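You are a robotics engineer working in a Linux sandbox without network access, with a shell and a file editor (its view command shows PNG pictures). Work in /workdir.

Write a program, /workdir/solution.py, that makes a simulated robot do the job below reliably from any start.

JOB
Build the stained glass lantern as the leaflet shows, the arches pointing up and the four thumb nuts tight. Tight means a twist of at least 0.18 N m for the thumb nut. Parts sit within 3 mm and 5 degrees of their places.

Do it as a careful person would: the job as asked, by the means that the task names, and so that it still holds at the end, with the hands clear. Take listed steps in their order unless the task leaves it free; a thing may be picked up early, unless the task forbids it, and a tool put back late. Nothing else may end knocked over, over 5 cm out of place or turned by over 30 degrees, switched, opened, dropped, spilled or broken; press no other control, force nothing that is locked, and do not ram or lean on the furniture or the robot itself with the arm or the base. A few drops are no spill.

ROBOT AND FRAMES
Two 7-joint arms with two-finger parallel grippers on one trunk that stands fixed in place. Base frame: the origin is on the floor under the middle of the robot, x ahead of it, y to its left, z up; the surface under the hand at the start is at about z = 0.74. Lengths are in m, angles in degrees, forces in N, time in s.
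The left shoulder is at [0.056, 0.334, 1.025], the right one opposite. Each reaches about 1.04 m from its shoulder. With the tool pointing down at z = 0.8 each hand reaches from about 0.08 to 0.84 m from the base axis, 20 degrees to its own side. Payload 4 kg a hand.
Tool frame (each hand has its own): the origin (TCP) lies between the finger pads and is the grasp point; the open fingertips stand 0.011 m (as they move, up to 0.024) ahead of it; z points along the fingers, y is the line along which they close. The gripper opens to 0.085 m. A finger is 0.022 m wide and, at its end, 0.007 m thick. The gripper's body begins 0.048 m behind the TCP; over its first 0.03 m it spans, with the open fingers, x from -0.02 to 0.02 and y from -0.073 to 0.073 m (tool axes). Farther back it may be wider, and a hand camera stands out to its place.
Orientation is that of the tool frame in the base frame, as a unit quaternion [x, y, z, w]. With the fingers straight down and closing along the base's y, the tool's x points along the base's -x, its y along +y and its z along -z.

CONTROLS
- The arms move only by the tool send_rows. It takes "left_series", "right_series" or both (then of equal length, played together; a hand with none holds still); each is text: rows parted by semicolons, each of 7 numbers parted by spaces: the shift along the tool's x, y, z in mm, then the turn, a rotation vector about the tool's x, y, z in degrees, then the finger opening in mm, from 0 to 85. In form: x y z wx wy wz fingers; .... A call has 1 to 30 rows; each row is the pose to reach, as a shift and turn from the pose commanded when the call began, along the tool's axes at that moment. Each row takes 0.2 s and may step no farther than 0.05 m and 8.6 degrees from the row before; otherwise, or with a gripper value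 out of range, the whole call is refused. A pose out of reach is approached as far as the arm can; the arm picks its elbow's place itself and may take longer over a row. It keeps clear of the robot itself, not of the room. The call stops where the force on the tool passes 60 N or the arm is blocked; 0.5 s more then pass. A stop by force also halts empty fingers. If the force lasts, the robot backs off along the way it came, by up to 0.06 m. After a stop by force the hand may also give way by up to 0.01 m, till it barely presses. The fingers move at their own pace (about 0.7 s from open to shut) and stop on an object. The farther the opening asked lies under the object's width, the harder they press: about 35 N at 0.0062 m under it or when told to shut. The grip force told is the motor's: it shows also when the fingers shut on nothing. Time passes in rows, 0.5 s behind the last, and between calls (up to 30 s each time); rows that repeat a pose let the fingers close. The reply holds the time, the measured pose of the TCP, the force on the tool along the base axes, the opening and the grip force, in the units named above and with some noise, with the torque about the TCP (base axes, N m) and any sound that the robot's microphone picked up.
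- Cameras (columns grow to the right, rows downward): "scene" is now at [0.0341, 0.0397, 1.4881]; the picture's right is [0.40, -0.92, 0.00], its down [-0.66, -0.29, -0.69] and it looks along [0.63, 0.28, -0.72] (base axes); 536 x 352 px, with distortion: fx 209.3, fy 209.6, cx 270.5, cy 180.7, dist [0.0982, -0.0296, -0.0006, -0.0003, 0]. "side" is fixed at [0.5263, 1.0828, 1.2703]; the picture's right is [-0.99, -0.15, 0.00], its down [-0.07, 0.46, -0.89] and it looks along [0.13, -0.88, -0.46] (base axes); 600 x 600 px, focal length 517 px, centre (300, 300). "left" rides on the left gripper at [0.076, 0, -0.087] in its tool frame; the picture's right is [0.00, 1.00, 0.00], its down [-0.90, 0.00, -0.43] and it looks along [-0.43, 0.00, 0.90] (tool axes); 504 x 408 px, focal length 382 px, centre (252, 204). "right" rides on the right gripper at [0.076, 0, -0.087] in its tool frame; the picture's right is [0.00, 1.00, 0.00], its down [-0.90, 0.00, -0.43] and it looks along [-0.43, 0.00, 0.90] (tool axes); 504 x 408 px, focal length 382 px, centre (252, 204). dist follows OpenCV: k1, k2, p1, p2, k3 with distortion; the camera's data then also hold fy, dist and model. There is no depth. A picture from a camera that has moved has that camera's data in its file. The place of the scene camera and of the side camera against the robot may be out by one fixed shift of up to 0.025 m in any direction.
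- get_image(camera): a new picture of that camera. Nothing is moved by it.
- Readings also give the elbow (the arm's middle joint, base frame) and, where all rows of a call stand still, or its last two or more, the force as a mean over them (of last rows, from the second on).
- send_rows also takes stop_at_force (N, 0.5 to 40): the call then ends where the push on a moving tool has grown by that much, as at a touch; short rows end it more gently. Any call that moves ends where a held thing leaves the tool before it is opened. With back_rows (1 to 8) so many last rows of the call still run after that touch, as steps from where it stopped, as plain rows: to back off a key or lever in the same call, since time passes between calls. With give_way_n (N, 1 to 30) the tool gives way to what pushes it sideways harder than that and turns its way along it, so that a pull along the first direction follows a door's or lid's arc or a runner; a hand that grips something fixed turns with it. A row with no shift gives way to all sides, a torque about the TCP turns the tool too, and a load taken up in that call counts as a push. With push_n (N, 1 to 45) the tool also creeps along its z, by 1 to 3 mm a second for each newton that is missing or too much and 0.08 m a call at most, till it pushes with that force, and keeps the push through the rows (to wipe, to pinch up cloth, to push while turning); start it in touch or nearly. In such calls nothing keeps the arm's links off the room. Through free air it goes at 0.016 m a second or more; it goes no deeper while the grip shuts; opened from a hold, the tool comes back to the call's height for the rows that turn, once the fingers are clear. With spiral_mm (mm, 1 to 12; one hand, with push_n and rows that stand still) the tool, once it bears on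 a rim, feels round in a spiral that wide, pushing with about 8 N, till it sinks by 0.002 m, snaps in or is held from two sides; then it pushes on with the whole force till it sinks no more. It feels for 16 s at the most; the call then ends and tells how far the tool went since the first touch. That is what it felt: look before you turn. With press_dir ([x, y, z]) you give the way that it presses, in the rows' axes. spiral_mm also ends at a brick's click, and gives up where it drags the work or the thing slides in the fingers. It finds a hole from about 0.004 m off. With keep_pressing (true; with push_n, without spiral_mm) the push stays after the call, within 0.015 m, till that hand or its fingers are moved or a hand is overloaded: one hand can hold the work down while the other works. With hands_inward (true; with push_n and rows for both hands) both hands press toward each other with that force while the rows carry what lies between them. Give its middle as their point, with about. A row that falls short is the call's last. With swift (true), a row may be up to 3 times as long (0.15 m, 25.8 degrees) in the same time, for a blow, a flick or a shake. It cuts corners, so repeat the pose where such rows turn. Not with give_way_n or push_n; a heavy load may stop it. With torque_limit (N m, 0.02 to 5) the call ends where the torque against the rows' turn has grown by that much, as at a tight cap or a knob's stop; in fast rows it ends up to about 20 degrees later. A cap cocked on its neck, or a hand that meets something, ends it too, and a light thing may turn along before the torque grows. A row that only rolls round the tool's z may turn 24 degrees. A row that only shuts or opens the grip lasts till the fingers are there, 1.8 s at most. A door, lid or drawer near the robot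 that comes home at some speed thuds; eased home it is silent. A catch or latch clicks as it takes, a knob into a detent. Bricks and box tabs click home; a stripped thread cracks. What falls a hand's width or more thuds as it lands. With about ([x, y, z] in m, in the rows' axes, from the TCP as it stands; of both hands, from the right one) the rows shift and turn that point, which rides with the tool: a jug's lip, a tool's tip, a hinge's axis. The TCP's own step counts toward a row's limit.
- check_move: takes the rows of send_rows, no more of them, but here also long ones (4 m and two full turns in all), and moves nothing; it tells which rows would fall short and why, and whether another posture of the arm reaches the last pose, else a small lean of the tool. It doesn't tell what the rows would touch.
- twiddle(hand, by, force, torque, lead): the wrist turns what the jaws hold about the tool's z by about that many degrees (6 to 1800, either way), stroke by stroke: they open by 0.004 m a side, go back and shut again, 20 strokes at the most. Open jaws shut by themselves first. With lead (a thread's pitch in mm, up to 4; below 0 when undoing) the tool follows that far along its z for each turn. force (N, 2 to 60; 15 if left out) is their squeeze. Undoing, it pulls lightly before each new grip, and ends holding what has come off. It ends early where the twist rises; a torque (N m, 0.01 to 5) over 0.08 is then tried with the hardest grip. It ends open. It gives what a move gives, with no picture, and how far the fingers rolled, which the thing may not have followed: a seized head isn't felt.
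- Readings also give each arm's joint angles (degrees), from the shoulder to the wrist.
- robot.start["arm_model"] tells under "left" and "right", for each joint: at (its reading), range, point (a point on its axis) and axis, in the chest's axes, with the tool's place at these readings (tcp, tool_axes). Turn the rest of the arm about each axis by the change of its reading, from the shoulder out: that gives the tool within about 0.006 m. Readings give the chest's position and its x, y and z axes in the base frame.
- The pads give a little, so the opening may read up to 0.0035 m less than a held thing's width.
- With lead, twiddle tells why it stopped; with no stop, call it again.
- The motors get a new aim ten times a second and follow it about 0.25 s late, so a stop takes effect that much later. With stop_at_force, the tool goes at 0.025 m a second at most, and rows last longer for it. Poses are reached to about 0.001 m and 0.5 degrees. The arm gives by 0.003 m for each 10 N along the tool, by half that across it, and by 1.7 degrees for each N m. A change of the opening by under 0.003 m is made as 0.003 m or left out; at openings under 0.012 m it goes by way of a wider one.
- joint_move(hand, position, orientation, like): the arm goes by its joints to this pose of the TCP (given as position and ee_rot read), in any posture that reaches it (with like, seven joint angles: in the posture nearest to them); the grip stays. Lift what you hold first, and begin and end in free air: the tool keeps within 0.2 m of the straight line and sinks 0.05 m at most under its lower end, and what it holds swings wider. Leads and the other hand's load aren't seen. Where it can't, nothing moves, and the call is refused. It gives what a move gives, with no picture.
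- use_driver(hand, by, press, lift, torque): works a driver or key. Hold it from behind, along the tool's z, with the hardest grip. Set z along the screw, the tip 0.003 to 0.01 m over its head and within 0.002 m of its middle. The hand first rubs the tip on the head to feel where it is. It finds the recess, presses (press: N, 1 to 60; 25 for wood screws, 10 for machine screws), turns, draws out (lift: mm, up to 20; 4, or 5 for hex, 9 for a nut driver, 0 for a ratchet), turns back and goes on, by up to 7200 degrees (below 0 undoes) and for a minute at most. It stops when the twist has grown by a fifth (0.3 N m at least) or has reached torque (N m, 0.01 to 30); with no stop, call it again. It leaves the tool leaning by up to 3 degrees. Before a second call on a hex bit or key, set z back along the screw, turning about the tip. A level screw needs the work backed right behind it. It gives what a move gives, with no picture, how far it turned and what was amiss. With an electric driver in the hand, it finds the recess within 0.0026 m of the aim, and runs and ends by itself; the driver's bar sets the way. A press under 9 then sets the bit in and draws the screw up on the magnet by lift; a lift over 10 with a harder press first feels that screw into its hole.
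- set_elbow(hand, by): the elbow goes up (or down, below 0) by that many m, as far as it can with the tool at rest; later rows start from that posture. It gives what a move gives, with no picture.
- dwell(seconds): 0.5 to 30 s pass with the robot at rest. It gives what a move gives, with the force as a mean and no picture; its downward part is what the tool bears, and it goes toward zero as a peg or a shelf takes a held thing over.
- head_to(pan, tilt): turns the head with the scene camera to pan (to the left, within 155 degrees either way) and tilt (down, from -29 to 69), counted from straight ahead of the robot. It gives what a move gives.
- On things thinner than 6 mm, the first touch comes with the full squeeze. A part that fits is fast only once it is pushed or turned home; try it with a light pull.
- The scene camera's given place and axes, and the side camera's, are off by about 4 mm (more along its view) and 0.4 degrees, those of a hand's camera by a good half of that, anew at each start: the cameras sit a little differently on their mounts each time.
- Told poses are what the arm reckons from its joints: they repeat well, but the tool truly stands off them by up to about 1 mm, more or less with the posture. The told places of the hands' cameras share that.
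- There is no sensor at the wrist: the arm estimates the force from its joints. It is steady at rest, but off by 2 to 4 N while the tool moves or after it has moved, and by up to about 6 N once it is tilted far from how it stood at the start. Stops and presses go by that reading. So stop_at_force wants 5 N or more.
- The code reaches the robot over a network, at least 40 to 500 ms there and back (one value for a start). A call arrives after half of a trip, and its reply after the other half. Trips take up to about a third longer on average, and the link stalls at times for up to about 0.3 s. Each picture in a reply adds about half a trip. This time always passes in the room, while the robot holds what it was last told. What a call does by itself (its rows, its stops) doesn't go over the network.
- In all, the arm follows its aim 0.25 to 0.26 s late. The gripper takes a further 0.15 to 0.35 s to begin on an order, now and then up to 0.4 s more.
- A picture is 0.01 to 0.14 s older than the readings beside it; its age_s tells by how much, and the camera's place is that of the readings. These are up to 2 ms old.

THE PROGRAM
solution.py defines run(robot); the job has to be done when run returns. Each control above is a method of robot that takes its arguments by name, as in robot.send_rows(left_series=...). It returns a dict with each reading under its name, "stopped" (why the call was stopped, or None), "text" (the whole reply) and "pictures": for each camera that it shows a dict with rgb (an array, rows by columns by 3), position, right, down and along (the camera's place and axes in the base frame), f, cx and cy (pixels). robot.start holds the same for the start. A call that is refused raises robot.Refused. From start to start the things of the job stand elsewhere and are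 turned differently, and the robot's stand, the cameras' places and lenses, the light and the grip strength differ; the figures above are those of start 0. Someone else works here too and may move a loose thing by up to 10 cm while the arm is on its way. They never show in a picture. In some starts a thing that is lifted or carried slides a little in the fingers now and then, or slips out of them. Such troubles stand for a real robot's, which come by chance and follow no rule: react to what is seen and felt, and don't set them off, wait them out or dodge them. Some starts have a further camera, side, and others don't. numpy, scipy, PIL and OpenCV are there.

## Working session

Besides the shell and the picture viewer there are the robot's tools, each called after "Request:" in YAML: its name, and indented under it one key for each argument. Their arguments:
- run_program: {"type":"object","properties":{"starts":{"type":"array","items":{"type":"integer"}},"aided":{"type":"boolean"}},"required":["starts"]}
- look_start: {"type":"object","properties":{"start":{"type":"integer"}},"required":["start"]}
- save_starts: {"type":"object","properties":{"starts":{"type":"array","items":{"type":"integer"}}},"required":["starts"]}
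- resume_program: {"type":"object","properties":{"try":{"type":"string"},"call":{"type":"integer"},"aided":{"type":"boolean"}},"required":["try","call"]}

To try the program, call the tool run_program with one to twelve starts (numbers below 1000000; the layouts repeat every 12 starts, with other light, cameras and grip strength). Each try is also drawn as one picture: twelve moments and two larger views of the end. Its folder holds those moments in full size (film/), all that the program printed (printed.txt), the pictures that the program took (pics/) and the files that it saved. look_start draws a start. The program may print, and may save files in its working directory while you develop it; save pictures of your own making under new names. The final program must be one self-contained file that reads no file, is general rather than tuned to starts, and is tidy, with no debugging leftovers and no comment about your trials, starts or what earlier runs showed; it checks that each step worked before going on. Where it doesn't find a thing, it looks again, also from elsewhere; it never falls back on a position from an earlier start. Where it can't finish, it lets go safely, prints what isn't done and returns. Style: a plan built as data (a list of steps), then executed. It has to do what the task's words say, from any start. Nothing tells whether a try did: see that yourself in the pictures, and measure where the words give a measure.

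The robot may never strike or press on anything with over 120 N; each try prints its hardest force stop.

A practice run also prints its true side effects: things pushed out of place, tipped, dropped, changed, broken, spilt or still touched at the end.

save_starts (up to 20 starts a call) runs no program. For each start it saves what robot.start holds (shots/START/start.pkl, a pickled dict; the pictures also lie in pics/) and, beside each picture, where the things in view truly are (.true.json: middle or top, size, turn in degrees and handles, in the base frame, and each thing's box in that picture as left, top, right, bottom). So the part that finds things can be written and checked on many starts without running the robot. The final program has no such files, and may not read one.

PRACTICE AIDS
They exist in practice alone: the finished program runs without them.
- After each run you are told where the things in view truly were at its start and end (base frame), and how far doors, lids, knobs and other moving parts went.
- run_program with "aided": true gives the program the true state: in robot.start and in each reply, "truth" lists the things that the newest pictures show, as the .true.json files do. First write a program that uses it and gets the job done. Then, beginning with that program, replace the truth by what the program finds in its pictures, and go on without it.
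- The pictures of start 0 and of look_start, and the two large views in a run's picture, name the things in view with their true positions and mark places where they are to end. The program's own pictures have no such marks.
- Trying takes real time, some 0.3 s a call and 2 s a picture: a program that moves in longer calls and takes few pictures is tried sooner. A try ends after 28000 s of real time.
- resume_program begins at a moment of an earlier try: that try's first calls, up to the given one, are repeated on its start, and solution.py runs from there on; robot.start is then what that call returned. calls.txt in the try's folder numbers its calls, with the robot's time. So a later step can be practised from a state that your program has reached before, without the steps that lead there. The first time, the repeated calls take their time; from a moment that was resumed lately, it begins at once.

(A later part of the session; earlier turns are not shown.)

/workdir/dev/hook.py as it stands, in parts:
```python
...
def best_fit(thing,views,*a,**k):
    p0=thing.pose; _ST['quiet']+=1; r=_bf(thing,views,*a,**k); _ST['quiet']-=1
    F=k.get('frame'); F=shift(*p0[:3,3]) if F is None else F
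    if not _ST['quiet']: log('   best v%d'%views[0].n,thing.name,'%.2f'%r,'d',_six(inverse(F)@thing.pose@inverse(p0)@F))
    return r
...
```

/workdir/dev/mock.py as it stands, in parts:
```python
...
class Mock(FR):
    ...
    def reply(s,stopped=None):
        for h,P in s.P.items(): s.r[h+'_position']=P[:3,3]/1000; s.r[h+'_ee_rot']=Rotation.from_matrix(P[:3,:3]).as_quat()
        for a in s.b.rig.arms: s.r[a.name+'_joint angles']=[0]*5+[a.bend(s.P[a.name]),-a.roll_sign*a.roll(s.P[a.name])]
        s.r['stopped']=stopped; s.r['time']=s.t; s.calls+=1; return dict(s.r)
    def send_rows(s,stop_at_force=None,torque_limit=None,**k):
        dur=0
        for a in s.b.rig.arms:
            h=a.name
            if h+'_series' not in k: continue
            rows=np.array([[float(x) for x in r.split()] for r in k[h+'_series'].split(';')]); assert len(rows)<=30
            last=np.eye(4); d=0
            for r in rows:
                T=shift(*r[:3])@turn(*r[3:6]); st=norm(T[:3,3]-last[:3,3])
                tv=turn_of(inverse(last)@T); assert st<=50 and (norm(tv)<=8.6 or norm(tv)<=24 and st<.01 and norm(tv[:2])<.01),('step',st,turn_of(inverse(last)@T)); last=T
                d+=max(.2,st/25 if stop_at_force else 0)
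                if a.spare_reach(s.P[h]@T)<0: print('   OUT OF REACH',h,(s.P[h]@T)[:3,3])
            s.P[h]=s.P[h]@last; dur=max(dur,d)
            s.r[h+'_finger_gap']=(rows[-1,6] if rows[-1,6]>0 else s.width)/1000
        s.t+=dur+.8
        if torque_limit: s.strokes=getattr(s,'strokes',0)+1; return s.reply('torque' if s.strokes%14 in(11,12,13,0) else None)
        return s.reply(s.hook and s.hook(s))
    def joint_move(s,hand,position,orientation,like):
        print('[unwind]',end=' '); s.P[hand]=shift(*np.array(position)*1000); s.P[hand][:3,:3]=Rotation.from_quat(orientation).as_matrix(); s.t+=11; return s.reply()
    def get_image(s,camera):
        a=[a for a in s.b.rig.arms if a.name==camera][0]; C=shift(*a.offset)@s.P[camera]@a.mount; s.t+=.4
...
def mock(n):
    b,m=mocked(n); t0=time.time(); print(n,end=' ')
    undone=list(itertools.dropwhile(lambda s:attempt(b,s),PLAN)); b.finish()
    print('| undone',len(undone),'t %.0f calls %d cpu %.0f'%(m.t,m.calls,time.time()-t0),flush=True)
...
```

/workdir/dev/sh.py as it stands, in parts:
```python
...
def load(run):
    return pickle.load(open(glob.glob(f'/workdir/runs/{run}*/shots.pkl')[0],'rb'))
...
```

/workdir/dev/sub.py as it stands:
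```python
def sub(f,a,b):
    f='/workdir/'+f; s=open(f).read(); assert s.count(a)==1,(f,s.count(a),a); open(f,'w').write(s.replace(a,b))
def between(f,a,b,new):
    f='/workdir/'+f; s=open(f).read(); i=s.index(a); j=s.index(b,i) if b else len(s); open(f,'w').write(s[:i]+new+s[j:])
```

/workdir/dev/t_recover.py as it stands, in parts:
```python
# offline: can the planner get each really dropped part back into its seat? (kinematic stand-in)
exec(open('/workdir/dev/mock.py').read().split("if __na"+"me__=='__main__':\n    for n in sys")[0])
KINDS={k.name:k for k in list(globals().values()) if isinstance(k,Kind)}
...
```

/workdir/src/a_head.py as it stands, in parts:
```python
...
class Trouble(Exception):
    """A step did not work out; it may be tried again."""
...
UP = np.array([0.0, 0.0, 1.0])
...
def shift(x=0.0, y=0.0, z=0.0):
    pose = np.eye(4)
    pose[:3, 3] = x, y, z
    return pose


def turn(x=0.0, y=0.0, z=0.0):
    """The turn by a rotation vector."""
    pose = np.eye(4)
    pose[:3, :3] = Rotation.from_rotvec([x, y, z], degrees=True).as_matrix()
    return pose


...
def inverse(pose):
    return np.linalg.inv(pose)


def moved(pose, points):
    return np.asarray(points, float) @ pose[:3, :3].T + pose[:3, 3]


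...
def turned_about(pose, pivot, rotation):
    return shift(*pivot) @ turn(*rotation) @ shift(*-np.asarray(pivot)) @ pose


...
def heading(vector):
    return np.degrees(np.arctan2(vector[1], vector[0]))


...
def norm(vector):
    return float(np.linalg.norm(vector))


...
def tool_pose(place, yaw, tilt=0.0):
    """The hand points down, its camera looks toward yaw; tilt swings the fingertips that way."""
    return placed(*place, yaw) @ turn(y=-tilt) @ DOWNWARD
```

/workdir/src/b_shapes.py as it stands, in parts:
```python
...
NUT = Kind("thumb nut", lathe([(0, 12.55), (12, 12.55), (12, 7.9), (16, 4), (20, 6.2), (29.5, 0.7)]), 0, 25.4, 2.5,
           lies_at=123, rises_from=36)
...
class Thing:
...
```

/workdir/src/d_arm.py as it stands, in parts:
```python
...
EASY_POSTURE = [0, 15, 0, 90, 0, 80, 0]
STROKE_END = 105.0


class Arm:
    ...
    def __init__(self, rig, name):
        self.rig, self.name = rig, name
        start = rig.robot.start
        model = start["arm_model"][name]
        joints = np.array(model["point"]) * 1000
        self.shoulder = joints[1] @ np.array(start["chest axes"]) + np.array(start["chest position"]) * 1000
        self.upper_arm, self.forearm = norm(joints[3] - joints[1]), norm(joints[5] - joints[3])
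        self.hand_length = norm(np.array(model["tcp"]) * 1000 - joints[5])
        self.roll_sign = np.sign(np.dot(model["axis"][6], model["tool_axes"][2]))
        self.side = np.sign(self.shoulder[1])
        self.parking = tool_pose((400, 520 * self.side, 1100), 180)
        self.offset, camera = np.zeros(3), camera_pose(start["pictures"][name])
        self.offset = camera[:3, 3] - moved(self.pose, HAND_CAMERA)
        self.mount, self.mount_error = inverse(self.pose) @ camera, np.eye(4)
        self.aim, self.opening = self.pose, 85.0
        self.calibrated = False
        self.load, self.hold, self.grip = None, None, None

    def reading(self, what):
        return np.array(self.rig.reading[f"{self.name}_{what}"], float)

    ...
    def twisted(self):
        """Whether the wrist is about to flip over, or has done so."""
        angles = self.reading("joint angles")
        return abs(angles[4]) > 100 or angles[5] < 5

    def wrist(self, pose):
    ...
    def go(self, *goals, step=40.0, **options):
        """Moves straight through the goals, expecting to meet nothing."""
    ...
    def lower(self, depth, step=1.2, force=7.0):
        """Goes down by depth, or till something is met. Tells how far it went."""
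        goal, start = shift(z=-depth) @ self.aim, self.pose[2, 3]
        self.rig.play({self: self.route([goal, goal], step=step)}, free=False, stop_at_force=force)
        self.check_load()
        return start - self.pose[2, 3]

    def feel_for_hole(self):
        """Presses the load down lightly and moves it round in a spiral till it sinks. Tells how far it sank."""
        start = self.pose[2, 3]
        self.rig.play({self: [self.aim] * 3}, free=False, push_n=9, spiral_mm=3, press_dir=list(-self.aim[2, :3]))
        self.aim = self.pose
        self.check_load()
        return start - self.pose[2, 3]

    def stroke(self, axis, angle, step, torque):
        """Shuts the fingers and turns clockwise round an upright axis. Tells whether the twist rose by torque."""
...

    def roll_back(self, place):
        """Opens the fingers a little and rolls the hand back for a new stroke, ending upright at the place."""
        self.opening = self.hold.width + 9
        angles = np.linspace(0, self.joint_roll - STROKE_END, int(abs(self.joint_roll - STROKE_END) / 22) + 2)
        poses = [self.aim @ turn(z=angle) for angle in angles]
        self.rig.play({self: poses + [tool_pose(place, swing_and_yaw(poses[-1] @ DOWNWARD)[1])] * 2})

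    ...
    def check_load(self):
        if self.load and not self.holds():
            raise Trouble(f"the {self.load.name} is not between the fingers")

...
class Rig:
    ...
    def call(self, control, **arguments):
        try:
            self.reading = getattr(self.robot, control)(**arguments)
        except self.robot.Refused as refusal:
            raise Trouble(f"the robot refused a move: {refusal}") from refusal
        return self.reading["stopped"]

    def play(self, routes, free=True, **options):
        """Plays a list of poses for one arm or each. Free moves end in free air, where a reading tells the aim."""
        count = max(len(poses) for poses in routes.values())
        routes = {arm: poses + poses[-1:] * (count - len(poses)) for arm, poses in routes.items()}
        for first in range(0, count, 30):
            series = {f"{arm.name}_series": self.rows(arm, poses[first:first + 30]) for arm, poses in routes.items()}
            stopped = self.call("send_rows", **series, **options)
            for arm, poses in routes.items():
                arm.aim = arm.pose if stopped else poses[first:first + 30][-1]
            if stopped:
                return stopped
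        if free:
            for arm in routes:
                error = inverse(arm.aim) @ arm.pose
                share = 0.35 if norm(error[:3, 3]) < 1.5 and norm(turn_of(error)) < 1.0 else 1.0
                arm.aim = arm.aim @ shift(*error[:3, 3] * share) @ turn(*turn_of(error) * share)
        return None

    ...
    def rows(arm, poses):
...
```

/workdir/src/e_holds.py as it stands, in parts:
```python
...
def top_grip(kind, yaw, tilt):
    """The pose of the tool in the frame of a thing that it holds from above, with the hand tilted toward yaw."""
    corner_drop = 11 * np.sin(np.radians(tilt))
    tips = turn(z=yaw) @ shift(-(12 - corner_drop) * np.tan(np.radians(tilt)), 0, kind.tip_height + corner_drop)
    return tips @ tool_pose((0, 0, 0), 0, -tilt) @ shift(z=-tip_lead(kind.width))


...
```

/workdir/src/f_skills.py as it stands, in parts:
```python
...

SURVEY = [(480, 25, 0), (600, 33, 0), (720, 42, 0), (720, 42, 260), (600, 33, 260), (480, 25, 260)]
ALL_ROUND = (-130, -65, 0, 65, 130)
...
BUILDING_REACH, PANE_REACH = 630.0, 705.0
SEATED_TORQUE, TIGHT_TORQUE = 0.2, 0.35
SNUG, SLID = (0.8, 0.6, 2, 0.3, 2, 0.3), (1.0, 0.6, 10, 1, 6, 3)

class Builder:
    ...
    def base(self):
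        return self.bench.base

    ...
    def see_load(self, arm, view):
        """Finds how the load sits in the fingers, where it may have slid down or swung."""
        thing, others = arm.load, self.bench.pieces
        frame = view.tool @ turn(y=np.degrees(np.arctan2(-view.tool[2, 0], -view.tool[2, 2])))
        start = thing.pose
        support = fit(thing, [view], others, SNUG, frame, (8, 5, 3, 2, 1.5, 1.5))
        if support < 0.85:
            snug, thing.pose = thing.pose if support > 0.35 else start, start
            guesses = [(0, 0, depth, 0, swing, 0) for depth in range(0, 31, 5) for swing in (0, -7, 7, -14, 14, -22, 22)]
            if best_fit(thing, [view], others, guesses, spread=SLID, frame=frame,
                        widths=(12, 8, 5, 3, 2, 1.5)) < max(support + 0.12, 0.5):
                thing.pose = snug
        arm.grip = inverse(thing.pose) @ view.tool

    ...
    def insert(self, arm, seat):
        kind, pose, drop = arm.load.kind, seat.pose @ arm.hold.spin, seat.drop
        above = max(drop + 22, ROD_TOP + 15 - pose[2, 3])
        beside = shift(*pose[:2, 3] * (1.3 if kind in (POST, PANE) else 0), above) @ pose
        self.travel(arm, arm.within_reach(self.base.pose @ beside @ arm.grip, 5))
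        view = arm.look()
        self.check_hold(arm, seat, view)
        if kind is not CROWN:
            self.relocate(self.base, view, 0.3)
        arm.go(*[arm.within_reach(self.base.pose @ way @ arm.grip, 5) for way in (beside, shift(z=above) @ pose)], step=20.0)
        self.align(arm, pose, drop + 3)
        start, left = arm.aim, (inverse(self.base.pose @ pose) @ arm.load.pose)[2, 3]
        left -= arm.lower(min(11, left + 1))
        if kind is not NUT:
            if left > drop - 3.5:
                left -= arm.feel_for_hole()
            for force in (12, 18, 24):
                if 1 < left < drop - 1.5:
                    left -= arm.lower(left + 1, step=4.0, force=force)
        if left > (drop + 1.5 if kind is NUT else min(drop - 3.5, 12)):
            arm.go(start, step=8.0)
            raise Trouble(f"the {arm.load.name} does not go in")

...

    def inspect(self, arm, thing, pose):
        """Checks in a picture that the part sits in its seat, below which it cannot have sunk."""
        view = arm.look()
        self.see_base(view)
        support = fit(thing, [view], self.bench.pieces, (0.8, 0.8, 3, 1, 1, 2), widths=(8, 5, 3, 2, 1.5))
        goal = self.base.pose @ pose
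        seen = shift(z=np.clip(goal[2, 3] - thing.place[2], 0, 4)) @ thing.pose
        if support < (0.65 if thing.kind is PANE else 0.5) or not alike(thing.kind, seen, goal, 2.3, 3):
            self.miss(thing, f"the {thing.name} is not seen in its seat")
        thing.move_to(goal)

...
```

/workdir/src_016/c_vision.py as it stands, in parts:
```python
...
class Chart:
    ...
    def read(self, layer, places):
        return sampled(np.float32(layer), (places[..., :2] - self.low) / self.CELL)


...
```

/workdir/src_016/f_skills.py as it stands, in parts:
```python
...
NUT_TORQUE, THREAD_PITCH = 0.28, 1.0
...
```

```bash
cd /workdir && cp -r src src_021 && cat dev/sub.py && cat > /tmp/p1.py <<'E'
exec(open('/workdir/dev/sub.py').read())
sub('d_arm', '''tool_pose((400, 520 * self.side, 1100), 180)''', '''tool_pose((430, 540 * self.side, 1100), 180)''')
sub('d_arm', '''        """Whether the wrist is about to flip over, or has done so."""
        angles = self.reading("joint angles")
        return abs(angles[4]) > 100 or angles[5] < 5
''', '''        """Whether the shoulder or the wrist is about to flip over, or has done so."""
        angles = self.reading("joint angles")
        return abs(angles[0]) > 100 or angles[1] < -10 or abs(angles[4]) > 100 or angles[5] < 5
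''')
between('d_arm', '    def feel_for_hole(self):', '    def roll_back(self, place):', '''    def stroke(self, axis, step, torque):
        """Shuts the fingers and turns clockwise round an upright axis. Tells whether the twist rose by torque."""
        self.opening = 0.0
        poses = [turned_about(shift(z=-THREAD_PITCH * angle / 360) @ self.aim, axis, -angle * UP)
                 for angle in np.arange(0, max(self.joint_roll + STROKE_END, step), step)[:ROWS_PER_CALL]]
        stopped = self.rig.play({self: poses}, free=False, torque_limit=torque)
        self.check_load()
        if stopped and "torque" not in stopped:
            raise Trouble(f"the {self.name} arm was stopped: {stopped}")
        return bool(stopped)

''')
sub('d_arm', 'STROKE_END = 105.0\n', 'STROKE_END = 105.0\nROWS_PER_CALL = 30\n')
sub('d_arm', '''        for first in range(0, count, 30):
            series = {f"{arm.name}_series": self.rows(arm, poses[first:first + 30]) for arm, poses in routes.items()}
            stopped = self.call("send_rows", **series, **options)
            for arm, poses in routes.items():
                arm.aim = arm.pose if stopped else poses[first:first + 30][-1]
''', '''        for first in range(0, count, ROWS_PER_CALL):
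            parts = {arm: poses[first:first + ROWS_PER_CALL] for arm, poses in routes.items()}
            series = {f"{arm.name}_series": self.rows(arm, poses) for arm, poses in parts.items()}
            stopped = self.call("send_rows", **series, **options)
            for arm, poses in parts.items():
                arm.aim = arm.pose if stopped else poses[-1]
''')
sub('f_skills', '[(480, 25, 0), (600, 33, 0), (720, 42, 0), (720, 42, 260), (600, 33, 260), (480, 25, 260)]', '[(540, 20, 0), (620, 32, 0), (720, 42, 0), (720, 42, 260), (620, 32, 260), (540, 20, 260)]')
sub('f_skills', 'SEATED_TORQUE, TIGHT_TORQUE = 0.2, 0.35\n', '''TIGHT_TORQUE, SURE_TORQUE = 0.23, 0.35
THREAD_TURN = 360 * 6 / THREAD_PITCH
PROBES = [(-0.8, 0), (0.8, 0), (0, -0.8), (0, 0.8), (-1.6, 0), (1.6, 0), (0, -1.6), (0, 1.6)]
''')
sub('f_skills', '''            if best_fit(thing, [view], others, guesses, spread=SLID, frame=frame,
                        widths=(12, 8, 5, 3, 2, 1.5)) < max(support + 0.12, 0.5):
                thing.pose = snug
''', '''            slid = best_fit(thing, [view], others, guesses, spread=SLID, frame=frame, widths=(12, 8, 5, 3, 2, 1.5))
            if slid < max(support + 0.12, 0.5 + norm(thing.middle - Thing(thing.kind, start).middle) / 100):
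                thing.pose = snug
''')
between('f_skills', '''        start, left = arm.aim, (inverse(self.base.pose @ pose)''', '    def inspect(self', '''        self.sink(arm, (inverse(self.base.pose @ pose) @ arm.load.pose)[2, 3], drop)

    @staticmethod
    def sink(arm, height, drop):
        """Lowers the load by its height above the seat; while it lands on the rim of its guides, it tries aside."""
        start, is_nut = arm.aim, arm.load.kind is NUT
        rim = drop + 1.5 if is_nut else drop - min(0.4 * drop, 9)
        left = height - arm.lower(min(height + 1, 17))
        for aside in PROBES:
            if left > rim:
                arm.go(shift(*turn(z=heading(start[:3, 0]))[:2, :2] @ aside) @ start, free=False)
                left = height - arm.lower(min(height + 1, 17))
        for force in (12, 18, 24):
            if 1 < left < rim and not is_nut:
                left -= arm.lower(left + 1, step=4.0, force=force)
        if left > min(rim, 12):
            arm.go(start, step=8.0)
            raise Trouble(f"the {arm.load.name} does not go in")

    def screw_on(self, arm, nut):
        """Turns a nut down stroke by stroke, till it has stopped three strokes running at their start.

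        Weak fingers may slip on a tight nut, so less twist is asked for once the whole thread has surely been turned.
        """
        axis = np.append(moved(arm.aim, 15 * UP)[:2], (nut.pose @ top_grip(NUT, 0, 0))[2, 3] + 1)
        turned, stopped, resisted = 0.0, False, 0
        for _ in range(40):
            roll, overdue = arm.joint_roll, turned > THREAD_TURN + 500
            stopped = arm.stroke(axis, 3.0 if stopped or overdue else 8.4, TIGHT_TORQUE if overdue else SURE_TORQUE)
            turned += roll - arm.joint_roll
            resisted = resisted + 1 if stopped and (overdue or roll - arm.joint_roll < 30) else 0
            if resisted == 3:
                self.tightened.append(nut)
                return
            arm.roll_back(axis)
        raise Trouble("a thumb nut does not get tight")

''')
sub('f_skills', '(0.8, 0.8, 3, 1, 1, 2), widths=(8, 5, 3, 2, 1.5))', '(0.8, 0.8, 3, 1, 1, 2), widths=(5, 3, 2, 1.5))')
E
python3 /tmp/p1.py && sed -i "/_wrap(Arm,'feel_for_hole'/d" dev/hook.py && ./build.sh && grep -n "def sink" -B14 src/f_skills.py
```

```text
def sub(f,a,b):
    f='/workdir/'+f; s=open(f).read(); assert s.count(a)==1,(f,s.count(a),a); open(f,'w').write(s.replace(a,b))
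def between(f,a,b,new):
    f='/workdir/'+f; s=open(f).read(); i=s.index(a); j=s.index(b,i) if b else len(s); open(f,'w').write(s[:i]+new+s[j:])Traceback (most recent call last):
  File "/tmp/p1.py", line 2, in <module>
    sub('d_arm', '''tool_pose((400, 520 * self.side, 1100), 180)''', '''tool_pose((430, 540 * self.side, 1100), 180)''')
    ~~~^^^^^^^^^^^^^^^^^^^^^^^^^^^^^^^^^^^^^^^^^^^^^^^^^^^^^^^^^^^^^^^^^^^^^^^^^^^^^^^^^^^^^^^^^^^^^^^^^^^^^^^^^^^^^^^^^
  File "<string>", line 2, in sub
FileNotFoundError: [Errno 2] No such file or directory: '/workdir/d_arm'
```

```bash
cd /workdir && sed -i "s#('d_arm'#('src/d_arm.py'#; s#('f_skills'#('src/f_skills.py'#" /tmp/p1.py && python3 /tmp/p1.py && sed -i "/_wrap(Arm,'feel_for_hole'/d" dev/hook.py && ./build.sh && grep -n "def sink" -B14 src/f_skills.py
python3 - <<'E'
exec(open('/workdir/dev/sub.py').read())
sub('dev/mock.py',"""        if torque_limit: s.strokes=getattr(s,'strokes',0)+1; return s.reply('torque' if s.strokes%14 in(11,12,13,0) else None)
""","")
sub('dev/mock.py',"""        dur=0
""","""        dur=0
        if torque_limit:
            s.strokes=getattr(s,'strokes',0)+1
            if s.strokes%14 in(12,13,0): return s.reply('torque')
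""")
E
OMP_NUM_THREADS=1 python3 dev/mock.py 0 5
```

```text
2074 solution.py
402-    def insert(self, arm, seat):
403-        kind, pose, drop = arm.load.kind, seat.pose @ arm.hold.spin, seat.drop
404-        above = max(drop + 22, ROD_TOP + 15 - pose[2, 3])
405-        beside = shift(*pose[:2, 3] * (1.3 if kind in (POST, PANE) else 0), above) @ pose
406-        self.travel(arm, arm.within_reach(self.base.pose @ beside @ arm.grip, 5))
407-        view = arm.look()
408-        self.check_hold(arm, seat, view)
409-        if kind is not CROWN:
410-            self.relocate(self.base, view, 0.3)
411-        arm.go(*[arm.within_reach(self.base.pose @ way @ arm.grip, 5) for way in (beside, shift(z=above) @ pose)], step=20.0)
412-        self.align(arm, pose, drop + 3)
413-        self.sink(arm, (inverse(self.base.pose @ pose) @ arm.load.pose)[2, 3], drop)
414-
415-    @staticmethod
416:    def sink(arm, height, drop):
0 candle:l20 [set_down] candle:l0 post:l0 post:l0 post:l0 post:l0 [draw] red pa:l0 green :l3 yellow:l0 red pa:l0 blue p:l0 crown :l0 thumb :l0 Trying to mount a thumb nut: the thumb nut is not between the fingers.
thumb :l0 Trying to mount a thumb nut: the thumb nut is not between the fingers.
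thumb :l0 Trying to mount a thumb nut: the thumb nut is not between the fingers.
thumb :l0 Trying to mount a thumb nut: the thumb nut is not between the fingers.
thumb :l0 Trying to mount a thumb nut: the thumb nut is not between the fingers.
thumb :l0 Trying to mount a thumb nut: the thumb nut is not between the fingers.
thumb :l0 Trying to mount a thumb nut: the thumb nut is not between the fingers.
thumb :l0 Trying to mount a thumb nut: the thumb nut is not between the fingers.
| undone 5 t 1171 calls 373 cpu 4
5 [draw] base:l0 candle:l0 post:l0 post:l10 post:l10 post:l20 green :l2 yellow:l0 red pa:l0 blue p:l0 crown :l10 thumb :l0 Trying to mount a thumb nut: the thumb nut is not between the fingers.
thumb :l0 Trying to mount a thumb nut: the thumb nut is not between the fingers.
thumb :l0 Trying to mount a thumb nut: the thumb nut is not between the fingers.
thumb :l0 Trying to mount a thumb nut: the thumb nut is not between the fingers.
thumb :l0 Trying to mount a thumb nut: the thumb nut is not between the fingers.
thumb :l0 Trying to mount a thumb nut: the thumb nut is not between the fingers.
thumb :l0 Trying to mount a thumb nut: the thumb nut is not between the fingers.
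thumb :l0 Trying to mount a thumb nut: the thumb nut is not between the fingers.
| undone 5 t 1137 calls 358 cpu 3
```

```bash
cd /workdir && python3 - <<'E'
exec(open('/workdir/dev/sub.py').read())
sub('dev/mock.py',"if s.strokes%14 in(12,13,0): return s.reply('torque')","if s.strokes%14 in(12,13,0): s.r[[x for x in k][0][:-7]+'_finger_gap']=s.width/1000; return s.reply('torque')")
between('src/f_skills.py','        start, is_nut = arm.aim','        if left > min(rim, 12):','''        start, rim = arm.aim, drop + 1.5
        left = height - arm.lower(min(height + 1, 17))
        if arm.load.kind is not NUT:
            rim = drop - min(0.4 * drop, 9)
            for aside in PROBES:
                if left > rim:
                    arm.go(shift(*turn(z=heading(start[:3, 0]))[:2, :2] @ aside) @ start, free=False)
                    left = height - arm.lower(min(height + 1, 17))
            for force in (12, 18, 24):
                if 1 < left < rim:
                    left -= arm.lower(left + 1, step=4.0, force=force)
''')
E
./build.sh && OMP_NUM_THREADS=1 python3 dev/mock.py 0 5; ls dev; grep -n "resume" -r dev/*.py | head
```

```text
2075 solution.py
0 candle:l20 [set_down] candle:l0 post:l0 post:l0 post:l0 post:l0 [draw] red pa:l0 green :l3 yellow:l0 red pa:l0 blue p:l0 crown :l0 thumb :l0 thumb :l0 thumb :l10 [set_down] thumb :l0 thumb :l10 [set_down] thumb :l0 roof:l0 | undone 0 t 1231 calls 401 cpu 5
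5 [draw] base:l0 candle:l0 post:l0 post:l10 post:l10 post:l20 green :l2 yellow:l0 red pa:l0 blue p:l0 crown :l10 thumb :l0 thumb :l0 thumb :l0 thumb :l0 roof:l40 | undone 0 t 1147 calls 362 cpu 3
dr.py
drops.py
g1.py
g2.py
geo.py
hook.py
lib.py
mock.py
mont.py
mot0.py
mot1.py
ov.py
p_search.py
p_search2.py
plan.py
post.py
post2.py
sh.py
slides.py
sub.py
t_cal.py
t_candle.py
t_crown.py
t_false.py
t_fine.py
t_insp.py
t_lathe.py
t_lay.py
t_nut.py
t_recover.py
t_search.py
t_slide.py
t_survey.py
tr_ctx.sh
x_torque.py
```

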